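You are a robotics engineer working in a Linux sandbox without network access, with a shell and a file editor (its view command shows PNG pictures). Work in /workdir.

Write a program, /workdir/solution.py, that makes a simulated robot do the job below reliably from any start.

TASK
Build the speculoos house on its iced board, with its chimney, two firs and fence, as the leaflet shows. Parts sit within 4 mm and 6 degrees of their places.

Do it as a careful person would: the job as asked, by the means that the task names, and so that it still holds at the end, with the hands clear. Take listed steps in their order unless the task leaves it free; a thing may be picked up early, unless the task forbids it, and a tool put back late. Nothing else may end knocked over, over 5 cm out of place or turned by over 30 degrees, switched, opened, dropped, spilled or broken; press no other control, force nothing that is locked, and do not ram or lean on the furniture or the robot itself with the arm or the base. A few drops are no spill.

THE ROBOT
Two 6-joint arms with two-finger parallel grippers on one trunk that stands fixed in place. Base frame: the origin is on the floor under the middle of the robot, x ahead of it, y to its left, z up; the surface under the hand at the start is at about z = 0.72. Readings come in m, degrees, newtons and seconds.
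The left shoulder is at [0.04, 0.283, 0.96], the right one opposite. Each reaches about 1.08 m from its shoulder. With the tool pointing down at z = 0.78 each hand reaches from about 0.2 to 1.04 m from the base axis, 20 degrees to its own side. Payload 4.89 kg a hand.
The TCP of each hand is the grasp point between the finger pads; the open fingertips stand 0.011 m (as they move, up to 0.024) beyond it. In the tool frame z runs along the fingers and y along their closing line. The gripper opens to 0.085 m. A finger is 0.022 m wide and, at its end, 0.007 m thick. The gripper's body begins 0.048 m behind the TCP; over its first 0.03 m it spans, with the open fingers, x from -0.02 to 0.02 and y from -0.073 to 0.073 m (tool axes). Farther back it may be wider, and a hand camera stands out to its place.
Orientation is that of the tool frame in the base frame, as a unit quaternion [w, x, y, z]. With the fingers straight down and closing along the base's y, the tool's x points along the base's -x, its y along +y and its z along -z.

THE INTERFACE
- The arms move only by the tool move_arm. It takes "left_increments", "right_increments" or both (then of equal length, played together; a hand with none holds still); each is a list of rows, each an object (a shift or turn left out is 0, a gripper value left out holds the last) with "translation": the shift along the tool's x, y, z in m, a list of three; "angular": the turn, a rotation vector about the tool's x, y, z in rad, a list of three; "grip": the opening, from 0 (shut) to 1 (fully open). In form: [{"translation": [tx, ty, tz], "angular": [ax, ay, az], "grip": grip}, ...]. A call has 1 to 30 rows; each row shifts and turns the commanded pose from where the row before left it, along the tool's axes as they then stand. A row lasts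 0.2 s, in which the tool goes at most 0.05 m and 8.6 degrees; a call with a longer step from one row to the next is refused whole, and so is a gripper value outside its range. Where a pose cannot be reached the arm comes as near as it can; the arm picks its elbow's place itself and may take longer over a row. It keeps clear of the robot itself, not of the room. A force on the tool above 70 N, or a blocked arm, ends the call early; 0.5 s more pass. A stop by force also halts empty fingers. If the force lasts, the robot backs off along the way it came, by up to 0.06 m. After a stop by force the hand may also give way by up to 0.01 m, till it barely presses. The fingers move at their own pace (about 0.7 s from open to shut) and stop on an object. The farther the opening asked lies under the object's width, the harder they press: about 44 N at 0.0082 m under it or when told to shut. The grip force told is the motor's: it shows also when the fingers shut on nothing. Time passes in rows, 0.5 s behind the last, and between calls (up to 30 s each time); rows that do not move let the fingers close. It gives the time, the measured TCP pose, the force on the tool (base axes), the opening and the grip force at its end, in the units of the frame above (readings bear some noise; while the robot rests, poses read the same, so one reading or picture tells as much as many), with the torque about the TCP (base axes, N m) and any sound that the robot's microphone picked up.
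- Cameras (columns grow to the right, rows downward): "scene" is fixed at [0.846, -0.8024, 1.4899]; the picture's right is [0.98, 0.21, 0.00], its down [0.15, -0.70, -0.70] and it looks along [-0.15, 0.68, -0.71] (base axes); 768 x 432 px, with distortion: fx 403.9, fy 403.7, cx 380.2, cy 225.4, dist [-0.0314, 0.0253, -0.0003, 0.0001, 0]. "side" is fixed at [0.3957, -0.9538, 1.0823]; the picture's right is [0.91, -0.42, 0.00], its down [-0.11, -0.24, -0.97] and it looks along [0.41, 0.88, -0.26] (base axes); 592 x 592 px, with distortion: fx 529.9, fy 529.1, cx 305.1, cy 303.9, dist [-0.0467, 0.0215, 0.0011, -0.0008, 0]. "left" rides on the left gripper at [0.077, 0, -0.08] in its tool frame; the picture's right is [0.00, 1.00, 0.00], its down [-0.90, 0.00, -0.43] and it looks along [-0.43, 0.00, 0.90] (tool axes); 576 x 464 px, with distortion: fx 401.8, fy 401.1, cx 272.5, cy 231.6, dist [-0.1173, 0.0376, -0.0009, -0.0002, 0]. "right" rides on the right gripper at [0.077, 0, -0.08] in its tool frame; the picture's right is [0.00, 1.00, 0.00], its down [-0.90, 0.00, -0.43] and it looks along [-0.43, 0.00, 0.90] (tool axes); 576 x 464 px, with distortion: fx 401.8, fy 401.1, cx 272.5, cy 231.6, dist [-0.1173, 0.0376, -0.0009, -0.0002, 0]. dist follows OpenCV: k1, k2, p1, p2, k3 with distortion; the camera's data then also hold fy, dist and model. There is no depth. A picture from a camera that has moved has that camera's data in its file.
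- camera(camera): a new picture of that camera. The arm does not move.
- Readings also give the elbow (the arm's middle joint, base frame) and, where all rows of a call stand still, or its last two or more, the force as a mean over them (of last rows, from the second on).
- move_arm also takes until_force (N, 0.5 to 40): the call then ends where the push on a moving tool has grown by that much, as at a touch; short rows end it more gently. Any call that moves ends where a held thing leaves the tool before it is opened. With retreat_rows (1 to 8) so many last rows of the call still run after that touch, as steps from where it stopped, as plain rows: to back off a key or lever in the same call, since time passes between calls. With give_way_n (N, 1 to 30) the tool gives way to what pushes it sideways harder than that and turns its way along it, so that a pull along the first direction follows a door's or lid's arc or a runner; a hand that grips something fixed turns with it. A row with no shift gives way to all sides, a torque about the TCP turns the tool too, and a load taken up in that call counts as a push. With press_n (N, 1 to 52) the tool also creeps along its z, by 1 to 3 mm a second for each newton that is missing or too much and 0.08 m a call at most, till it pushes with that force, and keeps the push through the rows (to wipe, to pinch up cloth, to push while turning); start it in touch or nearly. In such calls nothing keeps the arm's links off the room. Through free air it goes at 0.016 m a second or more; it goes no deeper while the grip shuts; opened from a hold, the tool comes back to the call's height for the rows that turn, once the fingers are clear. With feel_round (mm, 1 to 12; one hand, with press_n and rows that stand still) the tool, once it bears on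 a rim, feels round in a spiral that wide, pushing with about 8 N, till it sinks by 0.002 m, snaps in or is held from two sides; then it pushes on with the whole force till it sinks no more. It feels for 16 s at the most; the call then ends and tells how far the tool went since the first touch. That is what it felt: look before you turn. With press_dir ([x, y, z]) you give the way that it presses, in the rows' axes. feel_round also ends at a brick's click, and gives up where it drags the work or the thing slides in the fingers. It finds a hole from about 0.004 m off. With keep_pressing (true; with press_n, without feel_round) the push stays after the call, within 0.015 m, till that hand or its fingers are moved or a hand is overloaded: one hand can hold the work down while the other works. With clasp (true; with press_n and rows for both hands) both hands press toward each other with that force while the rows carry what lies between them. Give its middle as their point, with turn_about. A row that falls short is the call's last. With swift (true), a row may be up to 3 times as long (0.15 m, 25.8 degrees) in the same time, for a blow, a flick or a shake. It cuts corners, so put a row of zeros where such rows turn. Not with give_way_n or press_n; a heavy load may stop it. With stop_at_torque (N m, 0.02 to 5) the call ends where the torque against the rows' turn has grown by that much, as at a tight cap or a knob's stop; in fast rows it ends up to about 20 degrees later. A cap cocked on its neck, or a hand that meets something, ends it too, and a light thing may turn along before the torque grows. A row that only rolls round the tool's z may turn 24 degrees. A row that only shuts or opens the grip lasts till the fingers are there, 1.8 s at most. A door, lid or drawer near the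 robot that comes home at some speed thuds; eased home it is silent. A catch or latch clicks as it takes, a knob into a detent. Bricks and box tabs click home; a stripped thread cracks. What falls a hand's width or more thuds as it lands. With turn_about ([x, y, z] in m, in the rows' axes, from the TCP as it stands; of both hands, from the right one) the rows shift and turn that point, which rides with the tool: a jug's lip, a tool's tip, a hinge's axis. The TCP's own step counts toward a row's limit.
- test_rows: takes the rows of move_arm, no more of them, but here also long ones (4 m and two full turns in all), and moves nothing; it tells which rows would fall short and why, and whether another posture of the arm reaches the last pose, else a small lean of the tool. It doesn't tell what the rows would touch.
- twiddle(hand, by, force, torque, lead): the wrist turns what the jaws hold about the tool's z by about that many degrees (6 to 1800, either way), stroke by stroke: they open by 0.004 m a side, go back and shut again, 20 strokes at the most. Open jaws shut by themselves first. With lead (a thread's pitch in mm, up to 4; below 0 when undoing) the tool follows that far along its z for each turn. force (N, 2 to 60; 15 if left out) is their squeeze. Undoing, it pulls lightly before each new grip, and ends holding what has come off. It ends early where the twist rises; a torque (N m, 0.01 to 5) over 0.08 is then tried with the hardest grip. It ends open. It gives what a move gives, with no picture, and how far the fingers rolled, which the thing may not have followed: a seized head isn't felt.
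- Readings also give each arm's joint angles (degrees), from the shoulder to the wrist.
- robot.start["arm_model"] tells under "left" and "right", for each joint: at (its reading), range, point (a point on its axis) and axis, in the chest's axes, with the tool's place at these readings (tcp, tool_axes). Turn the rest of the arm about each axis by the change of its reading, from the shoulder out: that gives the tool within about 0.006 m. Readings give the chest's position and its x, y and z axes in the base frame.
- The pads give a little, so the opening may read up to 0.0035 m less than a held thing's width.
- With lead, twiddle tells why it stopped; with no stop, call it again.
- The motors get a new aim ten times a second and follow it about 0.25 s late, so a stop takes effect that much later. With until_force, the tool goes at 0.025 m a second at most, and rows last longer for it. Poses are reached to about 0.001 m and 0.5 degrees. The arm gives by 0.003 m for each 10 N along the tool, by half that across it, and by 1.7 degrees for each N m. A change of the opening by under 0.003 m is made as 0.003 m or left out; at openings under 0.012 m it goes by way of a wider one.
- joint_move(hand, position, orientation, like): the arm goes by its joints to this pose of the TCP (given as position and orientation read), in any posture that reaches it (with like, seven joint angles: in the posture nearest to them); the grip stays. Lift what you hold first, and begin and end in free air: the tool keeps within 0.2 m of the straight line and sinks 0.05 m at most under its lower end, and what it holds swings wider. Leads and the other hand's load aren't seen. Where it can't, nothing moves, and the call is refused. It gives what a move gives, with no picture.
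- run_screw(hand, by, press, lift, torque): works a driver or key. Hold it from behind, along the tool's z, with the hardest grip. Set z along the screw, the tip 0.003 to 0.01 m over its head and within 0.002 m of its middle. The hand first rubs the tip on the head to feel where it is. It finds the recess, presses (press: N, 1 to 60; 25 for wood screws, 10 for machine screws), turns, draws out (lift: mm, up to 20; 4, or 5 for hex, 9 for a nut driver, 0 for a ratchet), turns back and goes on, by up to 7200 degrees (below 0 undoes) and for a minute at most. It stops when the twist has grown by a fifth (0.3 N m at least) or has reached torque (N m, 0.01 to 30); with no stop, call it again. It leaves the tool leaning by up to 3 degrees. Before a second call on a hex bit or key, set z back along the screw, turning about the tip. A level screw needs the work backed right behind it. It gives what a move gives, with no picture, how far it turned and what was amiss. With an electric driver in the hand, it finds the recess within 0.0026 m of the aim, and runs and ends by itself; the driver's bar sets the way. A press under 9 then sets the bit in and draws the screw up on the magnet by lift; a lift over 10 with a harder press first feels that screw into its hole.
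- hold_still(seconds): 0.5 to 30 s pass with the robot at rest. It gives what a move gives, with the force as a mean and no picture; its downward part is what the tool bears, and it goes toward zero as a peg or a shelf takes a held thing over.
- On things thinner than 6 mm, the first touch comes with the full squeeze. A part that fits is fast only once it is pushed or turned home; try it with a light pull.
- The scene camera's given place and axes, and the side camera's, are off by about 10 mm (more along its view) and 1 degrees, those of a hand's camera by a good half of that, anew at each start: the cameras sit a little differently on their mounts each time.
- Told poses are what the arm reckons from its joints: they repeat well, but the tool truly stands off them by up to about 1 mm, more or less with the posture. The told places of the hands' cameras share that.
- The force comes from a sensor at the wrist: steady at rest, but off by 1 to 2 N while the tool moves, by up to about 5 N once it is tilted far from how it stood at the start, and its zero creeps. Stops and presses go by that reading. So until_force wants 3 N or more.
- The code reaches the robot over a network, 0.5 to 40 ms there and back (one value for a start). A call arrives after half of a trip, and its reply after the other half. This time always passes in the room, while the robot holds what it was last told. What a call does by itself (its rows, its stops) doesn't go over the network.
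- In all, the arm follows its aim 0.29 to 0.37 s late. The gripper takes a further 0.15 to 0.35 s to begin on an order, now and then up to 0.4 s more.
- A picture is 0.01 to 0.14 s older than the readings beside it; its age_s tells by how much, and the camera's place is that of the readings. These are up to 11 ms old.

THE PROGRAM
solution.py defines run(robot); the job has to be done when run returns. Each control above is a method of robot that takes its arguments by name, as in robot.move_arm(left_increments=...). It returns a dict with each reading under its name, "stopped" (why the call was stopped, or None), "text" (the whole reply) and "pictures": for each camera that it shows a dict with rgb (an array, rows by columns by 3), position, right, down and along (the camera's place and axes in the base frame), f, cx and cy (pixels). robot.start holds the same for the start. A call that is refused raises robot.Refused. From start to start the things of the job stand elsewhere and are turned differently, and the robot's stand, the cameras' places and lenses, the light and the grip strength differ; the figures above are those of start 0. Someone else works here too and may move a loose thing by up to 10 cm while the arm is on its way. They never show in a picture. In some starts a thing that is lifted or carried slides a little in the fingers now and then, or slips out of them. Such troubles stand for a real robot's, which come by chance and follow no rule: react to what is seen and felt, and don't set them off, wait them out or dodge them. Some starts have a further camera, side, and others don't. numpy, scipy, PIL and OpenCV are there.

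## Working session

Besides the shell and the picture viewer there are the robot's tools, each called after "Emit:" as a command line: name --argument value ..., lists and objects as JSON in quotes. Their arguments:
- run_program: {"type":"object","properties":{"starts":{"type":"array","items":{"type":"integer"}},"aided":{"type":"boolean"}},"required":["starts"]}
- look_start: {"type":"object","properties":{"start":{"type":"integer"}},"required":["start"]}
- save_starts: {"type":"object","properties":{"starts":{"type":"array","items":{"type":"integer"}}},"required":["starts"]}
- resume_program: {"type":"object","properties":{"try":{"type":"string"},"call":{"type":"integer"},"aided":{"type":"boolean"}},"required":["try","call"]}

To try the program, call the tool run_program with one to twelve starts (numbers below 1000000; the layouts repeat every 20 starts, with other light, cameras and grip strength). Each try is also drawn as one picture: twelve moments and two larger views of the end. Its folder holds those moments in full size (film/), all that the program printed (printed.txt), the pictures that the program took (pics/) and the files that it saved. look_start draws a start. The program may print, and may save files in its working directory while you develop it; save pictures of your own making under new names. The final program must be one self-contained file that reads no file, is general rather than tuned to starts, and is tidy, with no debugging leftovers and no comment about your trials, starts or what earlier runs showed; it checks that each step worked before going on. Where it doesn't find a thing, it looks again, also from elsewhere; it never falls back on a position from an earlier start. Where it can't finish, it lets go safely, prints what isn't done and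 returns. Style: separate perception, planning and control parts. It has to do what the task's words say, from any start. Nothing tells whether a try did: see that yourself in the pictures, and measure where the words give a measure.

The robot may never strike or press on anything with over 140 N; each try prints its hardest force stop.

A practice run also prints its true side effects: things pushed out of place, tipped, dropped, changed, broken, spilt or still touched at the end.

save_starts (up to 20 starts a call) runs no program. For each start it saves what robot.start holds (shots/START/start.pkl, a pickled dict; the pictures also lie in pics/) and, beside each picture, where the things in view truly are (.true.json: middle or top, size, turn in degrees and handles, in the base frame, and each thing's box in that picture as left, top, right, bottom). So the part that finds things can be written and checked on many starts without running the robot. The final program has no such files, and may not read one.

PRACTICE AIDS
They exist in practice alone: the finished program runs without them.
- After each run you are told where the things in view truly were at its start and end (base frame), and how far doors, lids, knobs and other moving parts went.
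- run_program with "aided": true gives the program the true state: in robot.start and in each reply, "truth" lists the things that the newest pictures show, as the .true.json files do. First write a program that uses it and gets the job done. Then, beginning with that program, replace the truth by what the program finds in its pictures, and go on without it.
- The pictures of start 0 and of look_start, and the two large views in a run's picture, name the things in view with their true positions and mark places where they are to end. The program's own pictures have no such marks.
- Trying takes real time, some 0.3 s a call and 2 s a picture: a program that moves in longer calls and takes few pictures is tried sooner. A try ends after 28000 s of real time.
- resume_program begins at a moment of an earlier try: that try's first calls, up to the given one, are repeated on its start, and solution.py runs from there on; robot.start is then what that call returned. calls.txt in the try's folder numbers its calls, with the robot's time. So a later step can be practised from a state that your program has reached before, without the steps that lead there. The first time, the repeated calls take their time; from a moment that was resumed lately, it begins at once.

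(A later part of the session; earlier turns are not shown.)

```bash
cd /workdir && cat src/30_views.py src/35_fit.py src/40_search.py
```

```text
# ======================================================================================================================
# Perception
# ======================================================================================================================

COLOURS = ("other", "table", "white", "biscuit", "wood", "pink", "red", "yellow", "green")
TABLE_TINT = np.exp([-0.2, 0.0, 0.137])


def classify(rgb):
    """The index in COLOURS for each pixel of a white-balanced picture."""
    hue, saturation, value = cv2.split(cv2.cvtColor(rgb, cv2.COLOR_RGB2HSV))
    hue = (hue + 60) % 360 - 60
    browner = 27 + 5.5 * saturation - np.clip((70 - value) / 8, 0, 5)
    lit = value > 28
    rules = {
        "table": (hue > 180) & (hue < 213) & (saturation > 0.17) & (value > 45),
        "white": (saturation < 0.15) & (value > 70),
        "biscuit": (hue > 14) & (hue < browner) & (saturation > 0.4) & lit,
        "wood": (hue >= browner) & (hue < 39.5) & (saturation > 0.25) & lit,
        "pink": (hue > -35) & (hue < 12) & (saturation >= 0.15) & (saturation < 0.36) & (value > 60),
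        "red": (hue > -25) & (hue < 12) & (saturation >= 0.36) & lit,
        "yellow": (hue >= 39.5) & (hue < 60) & (saturation > 0.4) & lit,
        "green": (hue > 75) & (hue < 165) & (saturation > 0.35) & lit,
    }
    return np.select(list(rules.values()), [COLOURS.index(name) for name in rules]).astype(np.uint8)


def pick_pixels(image, pixels, interpolation=cv2.INTER_NEAREST):
    """The picture's values at a two-dimensional array of pixel positions."""
    return cv2.remap(image, pixels.astype(np.float32), None, interpolation, borderMode=cv2.BORDER_REPLICATE)


class Camera:
    """What is learnt about a hand camera: its colour cast, and how it sits on its mount."""

    def __init__(self):
        self.cast, self.mount = None, np.eye(4)

    def balanced(self, rgb):
        """A picture without the cast, which is told once from the table's colour."""
        rgb = rgb.astype(np.float32)
        if self.cast is None:
            pixels = cv2.blur(rgb, (5, 5)).reshape(-1, 3) + 1
            tints = pixels / pixels[:, 1:2]
            blueness = np.log(tints[:, 2] / tints[:, 0])
            table = (blueness > 0.12) & (blueness < 0.6) & (pixels[:, 1] > 60)
            if table.mean() < 0.1:
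                return rgb
            self.cast = (np.median(tints[table], axis=0) / TABLE_TINT).astype(np.float32)
        return rgb / self.cast


class View:
    """A picture of a hand camera, with the pose and the opening (mm) of the hand that took it."""

    def __init__(self, picture, camera, tool, opening):
        self.camera, self.tool = camera, tool
        self.rgb = camera.balanced(np.asarray(picture["rgb"]))
        self.labels = classify(cv2.GaussianBlur(self.rgb, (0, 0), 0.6))
        axes = np.column_stack([picture[name] for name in ("right", "down", "along")])
        self.told = frame(Rotation.from_matrix(axes).as_matrix(), picture["position"])
        self.focal = np.array([picture["f"], picture.get("fy", picture["f"])])
        self.centre, self.distortion = np.array([picture["cx"], picture["cy"]]), picture.get("dist", np.zeros(5))
        self.hand = hand_shape(round(opening))

    @property
    def pose(self):
        return self.told @ self.camera.mount

    def project(self, points, pose=None):
        """Pixel positions of points in the base frame; far outside for those that the lens does not take in."""
        local = apply(inverse(self.pose if pose is None else pose), points)
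        depth = np.maximum(local[..., 2], 0.2 * np.hypot(local[..., 0], local[..., 1]) + 1e-6)
        x, y = local[..., 0] / depth, local[..., 1] / depth
        k1, k2, p1, p2, k3 = self.distortion
        square = np.minimum(x * x + y * y, 1.5)
        radial = 1 + square * (k1 + square * (k2 + square * k3))
        bent = (x * radial + 2 * p1 * x * y + p2 * (square + 2 * x * x),
                y * radial + 2 * p2 * x * y + p1 * (square + 2 * y * y))
        return np.stack(bent, axis=-1) * self.focal + self.centre

    @cached_property
    def free(self):
        """A mask of the pixels that show neither the picture's rim nor the hand itself."""
        mask = np.zeros(self.labels.shape, np.uint8)
        mask[3:-3, 3:-3] = 1
        for prism in self.hand.prisms[-6:]:
            outline = np.concatenate([prism.outline, along_outline(prism.outline, 3 * MM)[0]])
            points = np.concatenate([lifted(outline, side * prism.half) for side in (-1, 1)])
            pixels = self.project(apply(self.tool @ prism.place, points))
            cv2.fillConvexPoly(mask, cv2.convexHull(np.clip(pixels, -3000, 3000).astype(np.int32)), 0)
        return cv2.erode(mask, np.ones((9, 9), np.uint8))

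    def unhidden(self, points, things, own=None):
        """Which points lie in the picture with nothing in front of them. A point's own thing hides it only sharply."""
        if not len(points):
            return np.zeros(0, bool)
        shown = pick_pixels(self.free, self.project(points)[None])[0] > 0
        eye = self.pose[:3, 3]
        for thing in things:
            if shown.any():
                to_body = inverse(thing.pose)
                margin = -0.4 * MM if thing is own else 1.0 * MM
                shown[shown] = ~thing.shape.hides(apply(to_body, eye), apply(to_body, points[shown]), margin)
        return shown

    def backed_by(self, points, things, margin):
        """Which points show in front of one of the things, or within a margin of that."""
        eye, backed = self.pose[:3, 3], np.zeros(len(points), bool)
        for thing in things:
            to_body = inverse(thing.pose)
            backed |= thing.shape.hides(apply(to_body, eye), apply(to_body, eye + 3 * (points - eye)), margin)
        return backed


Contours = namedtuple("Contours", "points first second colours flat groups")
Matches = namedtuple("Matches", "points pixels normals weights rim scale expected")


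class Fit(namedtuple("Fit", "pose count expected")):
    """A measured pose, with the number of edge points that agree with it and the number that should."""

    @property
    def share(self):
        return self.count / max(self.expected, 1)

    @property
    def is_convincing(self):
        return self.share >= 0.55 and self.count >= 25


@lru_cache(maxsize=None)
def contours(kind):
    """The edges by which a kind of thing is measured: those of its prisms, and the rims of its patches."""
    shape = SHAPES[kind]
    spacing = np.clip(np.linalg.norm(shape.high - shape.low) / 70, 1.5 * MM, 5 * MM)
    rows = [prism.edges(spacing) + (prism.colour, False) for prism in shape.prisms if prism.colour]
    for outline, colour, place in shape.patches:
        flat, outward = along_outline(counter_clockwise(outline), min(spacing, 3 * MM))
        rows.append((apply(place, lifted(flat, 0)), np.tile(-place[:3, 1], (len(flat), 1)),
                     lifted(outward if colour else -outward, 0) @ place[:3, :3].T, colour or "biscuit", True))
    points, first, second, colours, flat = zip(*rows)
    counts = [len(p) for p in points]
    points, first, second = (np.concatenate(column) for column in (points, first, second))
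    colours, flat = np.repeat([COLOURS.index(c) for c in colours], counts), np.repeat(flat, counts)
    alike = np.column_stack([np.repeat(range(len(counts)), counts), np.round(np.c_[first, second], 2) * ~flat[:, None]])
    return Contours(points, first, second, colours, flat, np.unique(alike + 0.0, axis=0, return_inverse=True)[1].ravel())


def step_response(profiles, lengths, middle, window):
    """For each offset within the window: the mean of a profile before it, less the mean behind it."""
    sums = np.cumsum(np.pad(profiles, ((0, 0), (1, 0))), axis=1)
    at = np.tile(np.arange(middle - window, middle + window + 1), (len(profiles), 1))
    before, here, behind = (np.take_along_axis(sums, at + side * lengths[:, None], axis=1) for side in (-1, 0, 1))
    return (2 * here - before - behind) / lengths[:, None]


def sharpen(view, pixels, normals):
    """Edge positions to a fraction of a pixel, and the contrast at each."""
    offsets = np.arange(-3.5, 3.6, 0.5)
    colours = pick_pixels(view.rgb, pixels[:, None] + normals[:, None] * offsets[:, None], cv2.INTER_LINEAR)
    change = colours[:, -4:].mean(1) - colours[:, :4].mean(1)
    slopes = np.einsum("nkc,nc->nk", colours[:, 2:] - colours[:, :-2], unit(change))
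    slopes = np.maximum(slopes - 0.35 * slopes.max(1, keepdims=True), 0) + 1e-6
    return pixels + normals * (slopes @ offsets[1:-1] / slopes.sum(1))[:, None], np.linalg.norm(change, axis=1)


def match_edges(view, thing, others, slack):
    """Looks across each visible edge of a thing, as far as the slack, for the place where its colour ends.

    Where there is biscuit on both sides of an edge, only the shading changes, and only a short slack will do.
    """
    edges = contours(thing.kind)
    toward = apply(inverse(thing.pose), view.pose[:3, 3]) - edges.points
    first, second = (np.sum(normals * unit(toward), axis=1) for normals in (edges.first, edges.second))
    crease = ~edges.flat & (first > 0.1) & (second > 0.1)
    used = np.where(edges.flat, first > 0.3, ((first > 0) != (second > 0)) & (np.maximum(first, second) > 0.1)) | crease
    within_face = edges.points - MM * np.where((first > second)[:, None], edges.second, edges.first) * ~edges.flat[:, None]
    used[used] = view.unhidden(apply(thing.pose, edges.points[used]), [thing] + others, thing)
    used[used] = view.unhidden(apply(thing.pose, within_face[used]), [thing], thing)
    outward = edges.second + edges.first * ~edges.flat[:, None]
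    rim = used & ~edges.flat & ~crease & (edges.colours == COLOURS.index("biscuit"))
    if rim.any():
        beside = apply(thing.pose, edges.points[rim] + MM * outward[rim])
        crease[rim] = view.backed_by(beside, [t for t in [thing] + others if t.kind in PARTS], 0)
    used &= ~crease | (slack < 2.1 * MM)
    if used.sum() < 4:
        return None
    points, first, second, colours, flat, groups = (column[used] for column in edges)
    crease, scale = crease[used], view.focal[0] / np.linalg.norm(toward[used], axis=1)
    pixels, ahead, outside = (view.project(apply(thing.pose, points + MM * step))
                              for step in (0, unit(np.cross(first, second)), outward[used]))
    normals = unit(ahead - pixels)[:, ::-1] * (1, -1)
    normals *= np.sign(np.sum((outside - pixels) * normals, axis=1) + 1e-9)[:, None]

    window = int(np.clip(slack * np.median(scale), 3, 60))
    lengths = np.clip(3 * MM * scale, 3, 10).astype(int)
    lines = pixels[:, None] + normals[:, None] * (np.arange(-window - 10, window + 10) + 0.5)[:, None]
    own = pick_pixels(view.labels, lines) == colours[:, None]
    response = step_response(own.astype(float), lengths, window + 10, window)
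    shading = step_response(pick_pixels(view.rgb, lines)[..., 0] / 12, np.full(len(own), 3), window + 10, window)
    within = own[:, 8:-8].mean(1) > 0.9
    response[crease] = np.abs(shading[crease]) * within[crease, None]
    best = np.argmax(response - 0.3 * np.linspace(-1, 1, 2 * window + 1) ** 2, axis=1)
    found = response[np.arange(len(best)), best] > 0.6
    places, contrast = sharpen(view, pixels + normals * (best - window)[:, None], normals)
    clear = pick_pixels(view.free, places[None])[0] > 0
    found &= clear
    shared_error = np.sqrt(1 + np.bincount(groups, found)[groups] / 6)
    weights = np.where(crease, 0.7, 1.0) / (0.4 + 8 / (contrast + 1)) / shared_error
    return Matches(apply(thing.pose, points[found]), places[found], normals[found], weights[found], ~crease[found],
                   scale[found], found.sum() + np.sum(~found & ~crease & ~within & clear))


def fit(things, views, others, spread, slack, axes=None, calibrate=False):
    """The pose of the first of some things, moved as one, at which their edges meet those in the views.

    The spread tells how far they may be from their present poses along and about the axes (mm, degrees), which are the
    first thing's unless given, and the slack how far their edges are looked for. The unknowns are that step, the
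    pixels by which blur swells an outline and, with calibrate, the camera's mount.
    """
    spread = np.r_[np.array(spread[:3]) * MM, np.radians(spread[3:]), 0.5]
    if calibrate:
        spread = np.r_[spread, [6 * MM] * 3, np.radians([1.0] * 3)]
    axes, step = things[0].pose if axes is None else axes, np.zeros(len(spread))

    def motion(at):
        return axes @ twist(at[:6]) @ inverse(axes)

    def misses(at):
        since = motion(at) @ inverse(matched_at)
        return np.concatenate([
            np.sum((view.project(apply(since, m.points), view.told @ twist(at[7:]) if calibrate else None) - m.pixels)
                   * m.normals, axis=1) + at[6] * m.rim for view, m in pairs])

    for reach in (slack, slack, max(slack / 2, 2 * MM), max(slack / 4, 2 * MM), 1.5 * MM, 1.2 * MM):
        matched_at = motion(step)
        trials = [Thing(thing.kind, matched_at @ thing.pose) for thing in things]
        pairs = [(view, match_edges(view, trial, others + [t for t in trials if t is not trial], reach))
                 for view in views for trial in trials]
        pairs = [(view, m) for view, m in pairs if m]
        expected = sum(m.expected for _, m in pairs)
        if sum(len(m.points) for _, m in pairs) < 8:
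            return Fit(things[0].pose, 0, expected)
        weights = np.concatenate([m.weights for _, m in pairs])
        base = misses(step)
        slopes = np.column_stack([(misses(step + 1e-5 * axis) - base) / 1e-5 for axis in np.eye(len(step))]) * spread
        change = np.zeros(len(step))
        for scale in np.geomspace(max(np.percentile(np.abs(base), 95), 0.7), 0.7, 8):
            trust = weights ** 2 / (1 + ((base + slopes @ change) / scale) ** 2)
            change = -np.linalg.solve(slopes.T @ (slopes * trust[:, None]) + np.eye(len(step)),
                                      slopes.T @ (base * trust) + step / spread)
        step = step + change * spread
        if calibrate:
            views[0].camera.mount = twist(step[7:])
    near = np.concatenate([m.scale for _, m in pairs]) * (0.4 if len(views) == 1 else 0.8) * MM
    agreeing = np.abs(misses(step)) < np.maximum(near, 1.5 if len(views) == 1 else 2.0)
    return Fit(motion(step) @ things[0].pose, int(agreeing.sum()), expected)


def silhouette(outline, height, colours, inset, around=None):
    """Template groups for a flat outline (mm) at a height: its colours just within it, and not just outside it."""
    outline = counter_clockwise(outline)
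    girth = np.linalg.norm(outline - np.roll(outline, 1, axis=0), axis=1).sum()
    rim, outward = along_outline(outline, girth / 40)
    return [(rim - outward * inset * MM, height, colours, 1.0),
            (rim + outward * inset * MM, height, around or colours, -1.0)]


@lru_cache(maxsize=None)
def template(kind):
    """How a thing looks from above: groups of (points, height in mm, colours, weight). Below 0, the colours are barred."""
    shape = SHAPES[kind]
    footprint = oblong(*(shape.low[0] / MM, shape.high[0] / MM, shape.low[1] / MM, shape.high[1] / MM))
    if kind == "board":
        sweets = [(np.array([(x, y)]) * MM, 0, (colour,), 0.12) for x, y, colour in SWEETS]
        return silhouette(footprint, 0, ("white",), 7) + sweets
    if kind in RACK_SLOTS:
        tops = [(np.array([(x + dx, y) for dx in (-6, 6)]) * MM, SHAPES[part].high[2] / MM - 12, ("biscuit", "green"), 0.15)
                for part, x, y, _ in RACK_SLOTS[kind]]
        return silhouette(footprint, 0, ("wood", "biscuit"), 7, ("wood",)) + tops
    if kind == "roof":
        knob = silhouette(oblong(KNOB_X - 12, KNOB_X + 12, -12, 12), KNOB_TOP, ("pink",), 5)
        return silhouette(footprint, PLATE, ("biscuit",), 5) + [(points[::3], *rest) for points, *rest in knob]
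    if kind == "chimney":
        return silhouette(footprint, 44, ("white",), 4) + [(np.zeros((1, 2)), 20, ("biscuit", "white"), 0.3)]

    def leaflet_row(up, across, weight):
        points = apply(LEAFLET_FACE, np.array([(x, 0, up) for x in across]) * MM)
        return points[:, :2], points[0, 2] / MM, ("white",), weight
    groups = [leaflet_row(-10, range(-200, 201, 25), -1.0)]
    for up in (10, 60, 110):
        groups += [leaflet_row(up, range(-200, 201, 25), 0.5), leaflet_row(up, (-222, 222), -0.3)]
    return groups


class Map:
    """A grid over a stretch of the table, on which the views are read at any height."""

    def __init__(self, views, low, high, cell):
        self.views, self.low, self.cell = views, np.array(low), cell
        self.grid = np.stack(np.meshgrid(*(np.arange(a, b, cell) for a, b in zip(low, high))), axis=-1)

    def evidence(self, height, colours):
        """From 1, where all views show one of the colours at that height, to -1, where none does; 0 where unseen."""
        points = np.dstack([self.grid, np.full(self.grid.shape[:2], height)])
        total, seen = np.zeros((2,) + self.grid.shape[:2], np.float32)
        for view in self.views:
            pixels = view.project(points)
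            free = pick_pixels(view.free, pixels)
            total += free * (2.0 * np.isin(pick_pixels(view.labels, pixels), [COLOURS.index(c) for c in colours]) - 1)
            seen += free
        return total / np.maximum(seen, 1)


def search(kind, views, low, high, height, yaws=None, count=3):
    """The most likely poses of a thing at a height between two corners, as (score, pose)."""
    groups = template(kind)
    radius = max(np.linalg.norm(points, axis=1).max() for points, *_ in groups)
    cell = float(np.clip(radius / 25, 2 * MM, 5 * MM))
    margin = int(radius / cell) + 2
    area = Map(views, np.array(low) - margin * cell, np.array(high) + margin * cell, cell)
    layers = [area.evidence(height + z * MM, colours) * (weight / len(points)) for points, z, colours, weight in groups]
    rows, columns = np.array(area.grid.shape[:2]) - 2 * margin
    best, best_yaw = np.full((2, rows, columns), -np.inf, np.float32)
    for yaw in np.arange(0, 360, np.clip(np.degrees(2 * cell / radius), 4, 10)) if yaws is None else yaws:
        score = np.zeros((rows, columns), np.float32)
        for layer, (points, *_) in zip(layers, groups):
            for x, y in np.round(points @ turn("z", yaw)[:2, :2].T / cell).astype(int) + margin:
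                score += layer[y:y + rows, x:x + columns]
        best_yaw[score > best] = yaw
        best = np.maximum(best, score)
    found = []
    for _ in range(count):
        y, x = np.unravel_index(np.argmax(best), best.shape)
        pose = shift((*area.grid[y + margin, x + margin], height)) @ turn("z", best_yaw[y, x])
        found.append((best[y, x] / sum(abs(weight) for *_, weight in groups), pose))
        cv2.circle(best, (int(x), int(y)), int(0.6 * radius / cell), -9.0, -1)
    return found


def covered(view, things, margin):
    """A mask of the pixels that the things cover, grown by a margin."""
    mask = np.zeros(view.labels.shape, np.uint8)
    for thing in things:
        own = np.zeros_like(mask)
        for prism in thing.shape.prisms:
            front, back = (np.clip(view.project(apply(thing.pose @ prism.place, lifted(prism.outline, side * prism.half))),
                                   -3000, 3000).astype(np.int32) for side in (-1, 1))
            sides = np.stack([front, np.roll(front, 1, axis=0), np.roll(back, 1, axis=0), back], axis=1)
            for face in [front, back, *sides]:
                cv2.fillPoly(own, [face], 1)
        reach = int(min(margin * view.focal[0] / np.linalg.norm(view.pose[:3, 3] - thing.centre), 12))
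        mask |= cv2.dilate(own, np.ones((2 * reach + 1, 2 * reach + 1), np.uint8))
    return mask > 0


def unexplained(view, kind, others):
    """For each pixel: 1 if it looks like a kind of part and no other thing accounts for it, below 0 if it does not."""
    brown = np.isin(view.labels, [COLOURS.index(c) for c in ("biscuit", "green")]).astype(np.uint8)
    brown = cv2.morphologyEx(cv2.morphologyEx(brown, cv2.MORPH_CLOSE, np.ones((5, 5))), cv2.MORPH_OPEN, np.ones((3, 3)))
    extra = view.labels == COLOURS.index({"roof": "pink", "chimney": "white"}.get(kind, "yellow"))
    size = 2 * int(14 * MM * view.focal[0] / (view.pose[2, 3] - NOMINAL_TABLE)) + 1
    enclosed = cv2.morphologyEx(brown, cv2.MORPH_CLOSE, np.ones((2 * size, 2 * size))) > 0
    worth = np.where(brown > 0, 1.0, np.where(extra & (enclosed | (kind in BLOCKS)), 0.0, -1.0))
    taken = covered(view, [t for t in others if t.kind in PARTS + ["leaflet", "cloth"]], 2 * MM)
    return (np.where(taken, np.minimum(worth, 0.15), worth) * view.free).astype(np.float32)


def search_any_way_up(kind, views, others, middle, reach, table, count=6):
    """The poses in which a part best covers the biscuit that is not accounted for, within reach of a point.

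    Random poses around the likeliest points are bettered by random steps that grow ever smaller.
    """
    shape, random = SHAPES[kind], np.random.default_rng(0)
    faces = [prism.faces(shape.radius / 7) for prism in shape.prisms]
    points, normals = (np.concatenate(column) for column in zip(*faces))
    points, corners = points - shape.middle, shape.corners - shape.middle
    maps = [unexplained(view, kind, others) for view in views]

    def blurred(blur):
        return [cv2.GaussianBlur(image, (0, 0), blur * view.focal[0] / (view.pose[2, 3] - table))
                for view, image in zip(views, maps)]

    def worth(images, turns, centres):
        matrices = Rotation.from_quat(turns).as_matrix()
        placed, total = points @ matrices.transpose(0, 2, 1) + centres[:, None], 0
        for view, image in zip(views, images):
            facing = np.einsum("nji,nj->ni", matrices, unit(view.pose[:3, 3] - centres)) @ normals.T
            total = total + np.sum(pick_pixels(image, view.project(placed), cv2.INTER_LINEAR) * np.maximum(facing, 0), 1)
        sunk = table - centres[:, 2] - (matrices[:, 2] @ corners.T).min(1)
        return total / len(points) - 20 * np.maximum(sunk, 0)

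    ranges = [np.arange(c - reach, c + reach, 6 * MM) for c in middle[:2]] + [table + np.arange(4, 160, 6) * MM]
    cells = np.stack(np.meshgrid(*ranges), axis=-1).reshape(len(ranges[1]), -1, 3)
    likely = np.mean([pick_pixels(image, view.project(cells)) for view, image in zip(views, blurred(4 * MM))], axis=0)
    chances = np.maximum(likely.ravel() - 0.5 * max(likely.max(), 0.2), 0)
    if not chances.any():
        return []
    centres = cells.reshape(-1, 3)[random.choice(len(chances), 3000, p=chances / chances.sum())]
    lying = Rotation.from_euler("xz", np.c_[random.choice([0, 90, 90], 1500), random.uniform(0, 360, 1500)], degrees=True)
    turns = np.r_[lying.as_quat(), unit(random.normal(size=(1500, 4)))]
    for stride, kept, trials in ((8, 240, 12), (6, 120, 24), (4, 60, 40), (2.5, 40, 40), (1.5, 30, 40)):
        images = blurred(stride * MM / 2)
        scores = worth(images, turns, centres)
        best = np.argsort(-scores)[:kept]
        turns, centres, scores = turns[best], centres[best], scores[best]
        for _ in range(3):
            steps = random.normal(size=(kept * trials, 6)) * random.uniform(0.2, 1, (kept * trials, 1)) * stride * MM
            turned = Rotation.from_rotvec(steps[:, 3:] * 2 / shape.radius) * Rotation.from_quat(turns.repeat(trials, 0))
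            turned, moved = turned.as_quat(), centres.repeat(trials, 0) + steps[:, :3]
            tried = worth(images, turned, moved)
            pick = np.argmax(tried.reshape(kept, trials), axis=1) + trials * np.arange(kept)
            better = tried[pick] > scores
            turns[better], centres[better], scores[better] = turned[pick][better], moved[pick][better], tried[pick][better]
    found = []
    for index in np.argsort(-scores):
        pose = frame(Rotation.from_quat(turns[index]).as_matrix(), centres[index]) @ shift(-shape.middle)
        if all(min(apart(pose, same)[1] for same in seatings(kind, other)) > 12 for other in found):
            found.append(pose)
    return found[:count]
```

```bash
cd /workdir && cat src/45_scene.py src/50_arm.py
```

```text
# How far a thing may be from where it is believed to be, along and about its axes (mm, degrees).
UPRIGHT = (8, 8, 0.7, 0.03, 0.02, 3)
ANY_WAY = (10, 10, 6, 8, 8, 10)
NEARBY = (1, 1, 1, 1, 1, 1)
SEATED = (0.3, 0.3, 0.3, 0.2, 0.02, 0.3)
HELD = (0.1, 0.5, 0.05, 0.05, 0.02, 0.15)

SEATED_WITHIN = (3 * MM, 4.0)
WORK_AREA = np.array([(0.33, -0.68), (1.1, 0.6)])
CLOTH_HEIGHTS = {"yellow": 125, "red": 65}


class Scene:
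    """What is known of the table and the things on it."""

    def __init__(self):
        self.things, self.table, self.board, self.bare_spots = [], NOMINAL_TABLE, None, []
        self.idle_hand = None

    def loose(self, kind):
        return [thing for thing in self.things if thing.kind == kind and thing.seat is None]

    def seated(self):
        return [thing for thing in self.things if thing.seat is not None]

    def besides(self, *left_out):
        """Everything that can be in the way, but for some things."""
        return [thing for thing in self.things + [self.idle_hand] if thing and thing not in left_out]

    def open_seats(self, kind):
        taken = [t.seat[:3, 3] for t in self.seated() if t.kind == kind]
        return [seat for seat in SEATS[kind] if not any(np.allclose(seat[:3, 3], place) for place in taken)]

    def is_built_over(self, part):
        return part.seat is not None and any(
            t.kind in BUILT_OVER_BY.get(part.kind, ()) and np.linalg.norm(t.centre - part.centre) < 0.12
            for t in self.seated())

    def vacant_slots(self, part):
        """The poses in which a part could stand in its rack."""
        slots = [rack.pose @ mm(x, y) for rack in self.things for kind, x, y, _ in RACK_SLOTS.get(rack.kind, ())
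                 if kind == part.kind]
        return [slot for slot in slots
                if all(apart(t.pose, slot)[0] > 0.02 for t in self.besides(part) if t.kind in PARTS)]

    def riders(self, base):
        """The parts that stand on the board or on a rack."""
        return [t for t in self.things if t.kind in PARTS and self.base_under(t.pose[:3, 3]) is base
                and (t.seat is not None or abs(t.pose[2, 3] - base.pose[2, 3]) < 5 * MM)]

    def base_under(self, point):
        """The board or the rack that lies under a point; or None."""
        return next((t for t in self.things if t.kind in BASES
                     and np.all(np.abs(apply(inverse(t.pose), point)[:2]) < t.shape.high[:2])), None)

    def stood_up(self, pose):
        """A part's pose made upright on what lies under it, in a list that is empty if it is far from that."""
        base = self.base_under(pose[:3, 3])
        level = base.pose[2, 3] if base else self.table
        return [levelled(pose, level)] if tilt(pose) < 8 and abs(level - pose[2, 3]) < 14 * MM else []

    def nearest_seat(self, kind, pose):
        """The seat that a part at a pose comes nearest to filling, and how far off it is (m, degrees)."""
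        middle = shift(SHAPES[kind].middle)
        options = [(seat, *apart(self.board.pose @ seat @ middle, pose @ middle))
                   for place in SEATS[kind] for seat in seatings(kind, place)]
        return min(options, key=lambda option: option[1] + option[2] * MM)

    def clearance(self, bodies, limit, skip=None, spacing=4 * MM):
        """The least distance from bodies, each a shape and a pose, to the table and the things on it."""
        least = limit
        for shape, pose in bodies:
            points, middle = apply(pose, shape.hull_points(spacing)), apply(pose, shape.middle)
            least = min(least, points[:, 2].min() - self.table)
            for thing in self.besides(skip):
                if np.linalg.norm(thing.centre - middle) < shape.radius + thing.shape.radius + limit:
                    least = min(least, thing.shape.distance(apply(inverse(thing.pose), points), limit),
                                shape.distance(apply(inverse(pose) @ thing.pose, thing.shape.corners), limit))
        return least

    def put(self, thing, pose):
        """Believes a thing to be at a pose, together with what stands on it. A part may lose its seat by that."""
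        for rider in self.riders(thing):
            rider.pose = pose @ inverse(thing.pose) @ rider.pose
        thing.pose = pose
        if thing.seat is not None:
            self.check_seat(thing)

    def check_seat(self, part):
        """Counts a part as built in if its pose is that of a seat. Tells whether it is."""
        seat, distance, angle = self.nearest_seat(part.kind, part.pose)
        part.seat = seat if distance < SEATED_WITHIN[0] and angle < SEATED_WITHIN[1] else None
        if part.seat is not None:
            part.pose = self.board.pose @ seat
        return part.seat is not None

    # Measuring

    def best_views(self, thing, views, count=3):
        """The nearest views that show the thing, all from one camera."""
        points = apply(thing.pose, contours(thing.kind).points)
        worth = [view.unhidden(points, []).mean() ** 2 / np.linalg.norm(view.pose[:3, 3] - thing.centre) for view in views]
        ranked = [views[i] for i in np.argsort(worth)[::-1] if worth[i] > 0.3]
        return [view for view in ranked if view.camera is ranked[0].camera][:count]

    def measure(self, thing, views, slack, others=None):
        """Fits a thing near its believed pose, without changing the belief."""
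        others = self.besides(thing) if others is None else others
        return (self.measure_part if thing.kind in PARTS else self.measure_furniture)(thing, views, slack, others)

    def measure_furniture(self, thing, views, slack, others):
        """The board, a rack or the leaflet. Where the house hides the board, both are fitted together."""
        pose = levelled(thing.pose, self.table + TOP_HEIGHTS[thing.kind] * MM)
        result = fit([Thing(thing.kind, pose)], views, others, UPRIGHT, slack)
        if thing is self.board and not (result.is_convincing and result.count > 100) and self.seated():
            whole = [Thing("board", pose)] + [Thing(t.kind, pose @ t.seat) for t in self.seated()]
            return fit(whole, views, [t for t in others if t.seat is None], UPRIGHT, slack)
        return result

    def measure_part(self, thing, views, slack, others):
        """A part is taken to stand upright, or in its seat, unless another pose agrees clearly better."""
        def fits(starts, spread, reach, rise=np.inf):
            results = [(start, fit([Thing(thing.kind, start)], views, others, spread, reach)) for start in starts]
            return [result for start, result in results if abs(result.pose[2, 3] - start[2, 3]) < rise]
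        seat, distance, _ = self.nearest_seat(thing.kind, thing.pose)
        seats = [self.board.pose @ seat] if distance < 15 * MM else []
        askew = [pose for seat in seats for pose in cocked(thing.kind, seat)]
        free = max(fits([thing.pose], ANY_WAY, slack) + fits(askew, ANY_WAY, 3 * MM), key=lambda result: result.count)
        usual = (fits(self.stood_up(free.pose) + self.stood_up(thing.pose), UPRIGHT, slack, 3.2 * MM)
                 + fits(seats, SEATED, 2 * MM, 2.5 * MM))
        best = max(usual, key=lambda result: result.count, default=free)
        return free if free.count > 1.2 * best.count else best

    def is_still_there(self, part, view):
        return fit([part], [view], self.besides(part), NEARBY, 3 * MM).share > 0.33

    def calibrate(self, views):
        """Fits the board and a camera's mount together. The table keeps its height unless that is clearly wrong."""
        def at_level(pose):
            return [Thing("board", levelled(pose, self.table + BOARD_HEIGHT * MM))]
        rough = max((fit(at_level(self.board.pose @ turn("z", angle)), views, [], (10, 10, 5, 0.1, 0.1, 4), 12 * MM,
                         calibrate=True) for angle in (0, 180)), key=lambda result: result.count)
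        if abs(rough.pose[2, 3] - self.table - BOARD_HEIGHT * MM) > 3.5 * MM:
            self.table = rough.pose[2, 3] - BOARD_HEIGHT * MM
        result = fit(at_level(rough.pose), views, [], UPRIGHT, 3 * MM, calibrate=True)
        self.board.pose = result.pose
        return result.share > 0.7 and result.count > 500

    def measure_board(self, views):
        """Updates the board. Gives True if the views show it, False if they should but do not, and else None."""
        result = self.measure(self.board, views, 6 * MM)
        if result.is_convincing:
            self.put(self.board, result.pose)
            return True
        return False if result.expected > 60 and result.share < 0.3 else None

    def measure_held(self, part, view):
        """Fits a part in the fingers of the hand that took the view."""
        return fit([part], [view], self.besides(part), HELD, 2 * MM, view.tool @ mm(z=PAD_DEPTH))

    def review(self, views):
        """Updates the parts that the views show clearly out of place. Gives those that should show but do not."""
        missed = []
        for part in [t for t in self.things if t.kind in PARTS and not self.is_built_over(t)]:
            believed = fit([part], views, self.besides(part), NEARBY, 2 * MM)
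            if believed.expected > 80 and believed.share < 0.7:
                result = self.measure(part, views, 10 * MM)
                if result.share > 0.7 and result.count > max(80, 1.3 * believed.count):
                    self.put(part, result.pose)
                elif max(believed.share, result.share) < 0.3:
                    missed.append(part)
        return missed

    # Searching

    def seek(self, kind, views, area=WORK_AREA, missed=None):
        """Searches an area for a further thing of a kind, right way up, or for one that is missed. Gives it or None."""
        height = TOP_HEIGHTS.get(kind, RACK_HEIGHT / 2)
        yaws = range(-30, 31, 3) if kind == "leaflet" else None
        others = self.besides(missed, *(self.riders(missed) if missed else ()))
        known = [t for t in others if t.kind.split()[-1] == kind.split()[-1]]
        found = search(kind, views, *area, self.table + height * MM, yaws, 4)
        found = [(score, pose) for score, pose in found if all(apart(t.pose, pose)[0] > 0.5 * t.shape.radius for t in known)]
        for score, pose in found:
            if score < max(0.3, 0.7 * found[0][0]):
                break
            guesses = [Thing(kind, pose @ turn("z", angle)) for angle in ((0, 180) if kind == "board" else (0,))]
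            for count in (3, 1):
                chosen = self.best_views(guesses[0], views, count)
                result = max((self.measure(guess, chosen, 8 * MM, others) for guess in guesses), key=lambda r: r.count)
                if result.is_convincing:
                    return Thing(kind, result.pose)
        return None

    def relocate(self, thing, views, reach):
        """Searches the surroundings of a thing that is no longer where it was. Tells whether it was found."""
        base = self.base_under(thing.pose[:3, 3])
        in_place = base is None or self.measure(base, views, 5 * MM).is_convincing
        found = None if in_place else self.seek(base.kind, views, base.centre[:2] + [(-0.12,) * 2, (0.12,) * 2], base)
        if found:
            self.put(base, found.pose @ turn("z", 180 * (apart(found.pose, base.pose)[1] > 90)))
        if base is thing:
            return in_place or bool(found)
        others, middle = self.besides(thing), shift(thing.shape.middle)

        def is_at_rest(result, below, above):
            return (np.all(np.abs(result.pose[:2, 3] - WORK_AREA.mean(0)) < np.ptp(WORK_AREA, axis=0) / 2 + 0.05)
                    and -below < self.clearance([(thing.shape, result.pose)], 0.02, thing) < above)

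        def worth(result):
            likelihood = (1.4 if is_at_rest(result, 2.5 * MM, 4 * MM) else 1) * (1.2 if tilt(result.pose) < 1 else 1)
            return result.count * result.share * likelihood

        def best_of(poses):
            return max((self.measure(Thing(thing.kind, pose), views, 5 * MM, others) for pose in poses), key=worth)
        first = best_of([thing.pose] + search_any_way_up(thing.kind, views, others, thing.centre, reach, self.table))
        axis = "z" if thing.kind == "roof" else "y"
        best = best_of([first.pose @ middle @ turn(axis, angle) @ inverse(middle) for angle in range(0, 360, 90)])
        is_found = best.is_convincing and is_at_rest(best, 12 * MM, 12 * MM)
        if is_found:
            self.put(thing, best.pose)
        return is_found

    def take_stock(self, views):
        """Adds what the views show of the kit and the leaflet. Gives the kinds that are still missing."""
        behind = np.array([(self.board.centre[0] + 0.09, -0.4), (1.2, 0.4)])
        missing = []
        for kind, count in (("leaflet", 1), ("wall rack", 1), ("roof rack", 1), ("roof", 2), ("chimney", 1)):
            while len(self.loose(kind)) < count:
                thing = self.seek(kind, views, behind if kind == "leaflet" else WORK_AREA)
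                if thing is None:
                    missing.append(kind)
                    break
                self.things.append(thing)
                if kind in RACK_SLOTS:
                    self.fill_rack(thing, views)
        return missing

    def fill_rack(self, rack, views):
        """Adds the parts that stand in a rack, trying it either way round, and the gables in either order."""
        others = self.besides(rack)
        chosen = self.best_views(rack, views)

        def tried(pose, names):
            parts = [Thing(names.get(kind, kind), pose @ mm(x, y)) for kind, x, y, _ in RACK_SLOTS[rack.kind]]
            around = others + [Thing(rack.kind, pose)]
            results = [fit([p], chosen, around + [q for q in parts if q is not p], UPRIGHT, 5 * MM) for p in parts]
            return sum(r.count * r.share for r in results), pose, parts, results
        best = max((tried(rack.pose @ turn("z", angle), {}) for angle in (0, 180)), key=lambda t: t[0])
        if rack.kind == "wall rack":
            swapped = tried(best[1], {"door gable": "window gable", "window gable": "door gable"})
            best = swapped if swapped[0] > 1.03 * best[0] else best
        _, rack.pose, parts, results = best
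        for part, result in zip(parts, results):
            if result.is_convincing:
                part.pose = result.pose
        self.things += parts

    def map_table(self, views):
        """Adds the cloths as obstacles, and notes where the table is bare enough to set a part down."""
        area = Map(views, *(WORK_AREA + [(-0.05, -0.1), (0, 0.15)]), 5 * MM)
        for colour, height in CLOTH_HEIGHTS.items():
            mask = (area.evidence(self.table + height * MM / 2, (colour,)) > 0.1).astype(np.uint8)
            mask = cv2.morphologyEx(mask, cv2.MORPH_OPEN, np.ones((5, 5), np.uint8))
            for blob in cv2.findContours(mask, cv2.RETR_EXTERNAL, cv2.CHAIN_APPROX_SIMPLE)[0]:
                if cv2.contourArea(blob) * area.cell ** 2 > 0.003:
                    outline = (area.low + cv2.convexHull(blob)[:, 0] * area.cell) / MM
                    prism = Prism(outline, height, None, mm(z=height / 2) @ FACING_UP)
                    self.things.append(Thing("cloth", shift(UP * self.table), Shape([prism])))
        bare = (area.evidence(self.table, ("table",)) > 0.3).astype(np.uint8)
        bare = cv2.morphologyEx(bare, cv2.MORPH_CLOSE, np.ones((3, 3), np.uint8))
        room = cv2.distanceTransform(np.pad(bare, 1), cv2.DIST_L2, 5)[1:-1, 1:-1] * area.cell
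        spots = area.grid[::8, ::8][room[::8, ::8] > 0.08]
        self.bare_spots = sorted(spots, key=lambda spot: np.linalg.norm(spot - (0.48, 0)))


# ======================================================================================================================
# Planning
# ======================================================================================================================

class Arm:
    """Kinematics of one arm, elbow up. Its own joint angles (rad) are: swing, shoulder, elbow and three of the wrist."""

    LIMITS = np.radians([[-150, 150], [-20, 125], [11, 150], [-100, 110], [17, 163], [-172, 172]])

    def __init__(self, model, chest):
        points, axes = np.array(model["point"]) + chest, np.array(model["axis"])
        across = axes[1]

        def in_plane(a, b):
            return np.linalg.norm(b - a - across * ((b - a) @ across))
        self.base = points[0]
        self.upper, self.fore = in_plane(points[1], points[3]), in_plane(points[3], points[4])
        self.offset = (points[5] - points[0]) @ across
        self.link = abs((points[6] - points[5]) @ axes[5])
        self.tool = abs((np.array(model["tcp"]) + chest - points[5]) @ axes[6])

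    def joints(self, pose):
        """The joint angles at a pose of the TCP, however far out it is."""
        along = pose[:3, 2]
        wrist = pose[:3, 3] - along * self.tool - self.base
        swing = np.arctan2(wrist[1], wrist[0]) - np.arcsin(np.clip(self.offset / np.hypot(*wrist[:2]), -1, 1))
        ahead, across = np.array([np.cos(swing), np.sin(swing), 0]), np.array([-np.sin(swing), np.cos(swing), 0])
        axis = unit(np.cross(along, across))
        out, up = (wrist - axis * self.link) @ ahead, (wrist - axis * self.link)[2]
        elbow = np.arccos(np.clip((out ** 2 + up ** 2 - self.upper ** 2 - self.fore ** 2)
                                  / (2 * self.upper * self.fore), -1, 1))
        shoulder = np.arctan2(up, out) + np.arctan2(self.fore * np.sin(elbow), self.upper + self.fore * np.cos(elbow))
        return np.array([swing, shoulder, elbow, np.arctan2(axis[2], axis @ ahead), np.arccos(along @ across),
                         np.arctan2(axis @ pose[:3, 1], -axis @ pose[:3, 0])])

    def reaches(self, pose, spare=3):
        """Whether all joints keep some degrees from their limits at a pose."""
        return bool(np.all(np.abs(self.joints(pose) - self.LIMITS.mean(1))
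                           < np.ptp(self.LIMITS, axis=1) / 2 - np.radians(spare)))

    def layout(self, joints):
        """The pose of the TCP, and balls (x, y, z, radius) that cover the forearm and the wrist."""
        swing, shoulder, elbow, pitch, bend, roll = joints
        ahead, across = np.array([np.cos(swing), np.sin(swing), 0]), np.array([-np.sin(swing), np.cos(swing), 0])

        def toward(angle):
            return ahead * np.cos(angle) + UP * np.sin(angle)
        middle = self.base + toward(shoulder) * self.upper
        first = middle + toward(shoulder - elbow) * self.fore
        second = first + across * self.offset
        axis = toward(pitch)
        third = second + axis * self.link
        along = across * np.cos(bend) + toward(pitch - np.pi / 2) * np.sin(bend)
        side = np.cross(along, axis)
        x = -axis * np.cos(roll) - side * np.sin(roll)
        pose = frame(np.column_stack([x, np.cross(along, x), along]), third + along * self.tool)
        balls = [np.r_[middle + (first - middle) * t, 0.055] for t in np.linspace(0.3, 1, 5)]
        balls += [np.r_[point, 0.058] for point in ((first + second) / 2, second, third, third + along * 0.04)]
        return pose, np.array(balls)

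    def sweep(self, start, end):
        """The poses that the TCP passes as all joints go evenly from one pose to another, one for each row."""
        first, last = self.joints(start), self.joints(end)

        def poses(count):
            return [self.layout(first + (last - first) * t)[0] for t in np.linspace(0, 1, count + 1)]
        probe = poses(12)
        steps = np.array([apart(a, b) for a, b in zip(probe, probe[1:])]) / (0.04, 7.5)
        return poses(int(np.ceil(12 * steps.max() + 1e-6)))[1:]
```

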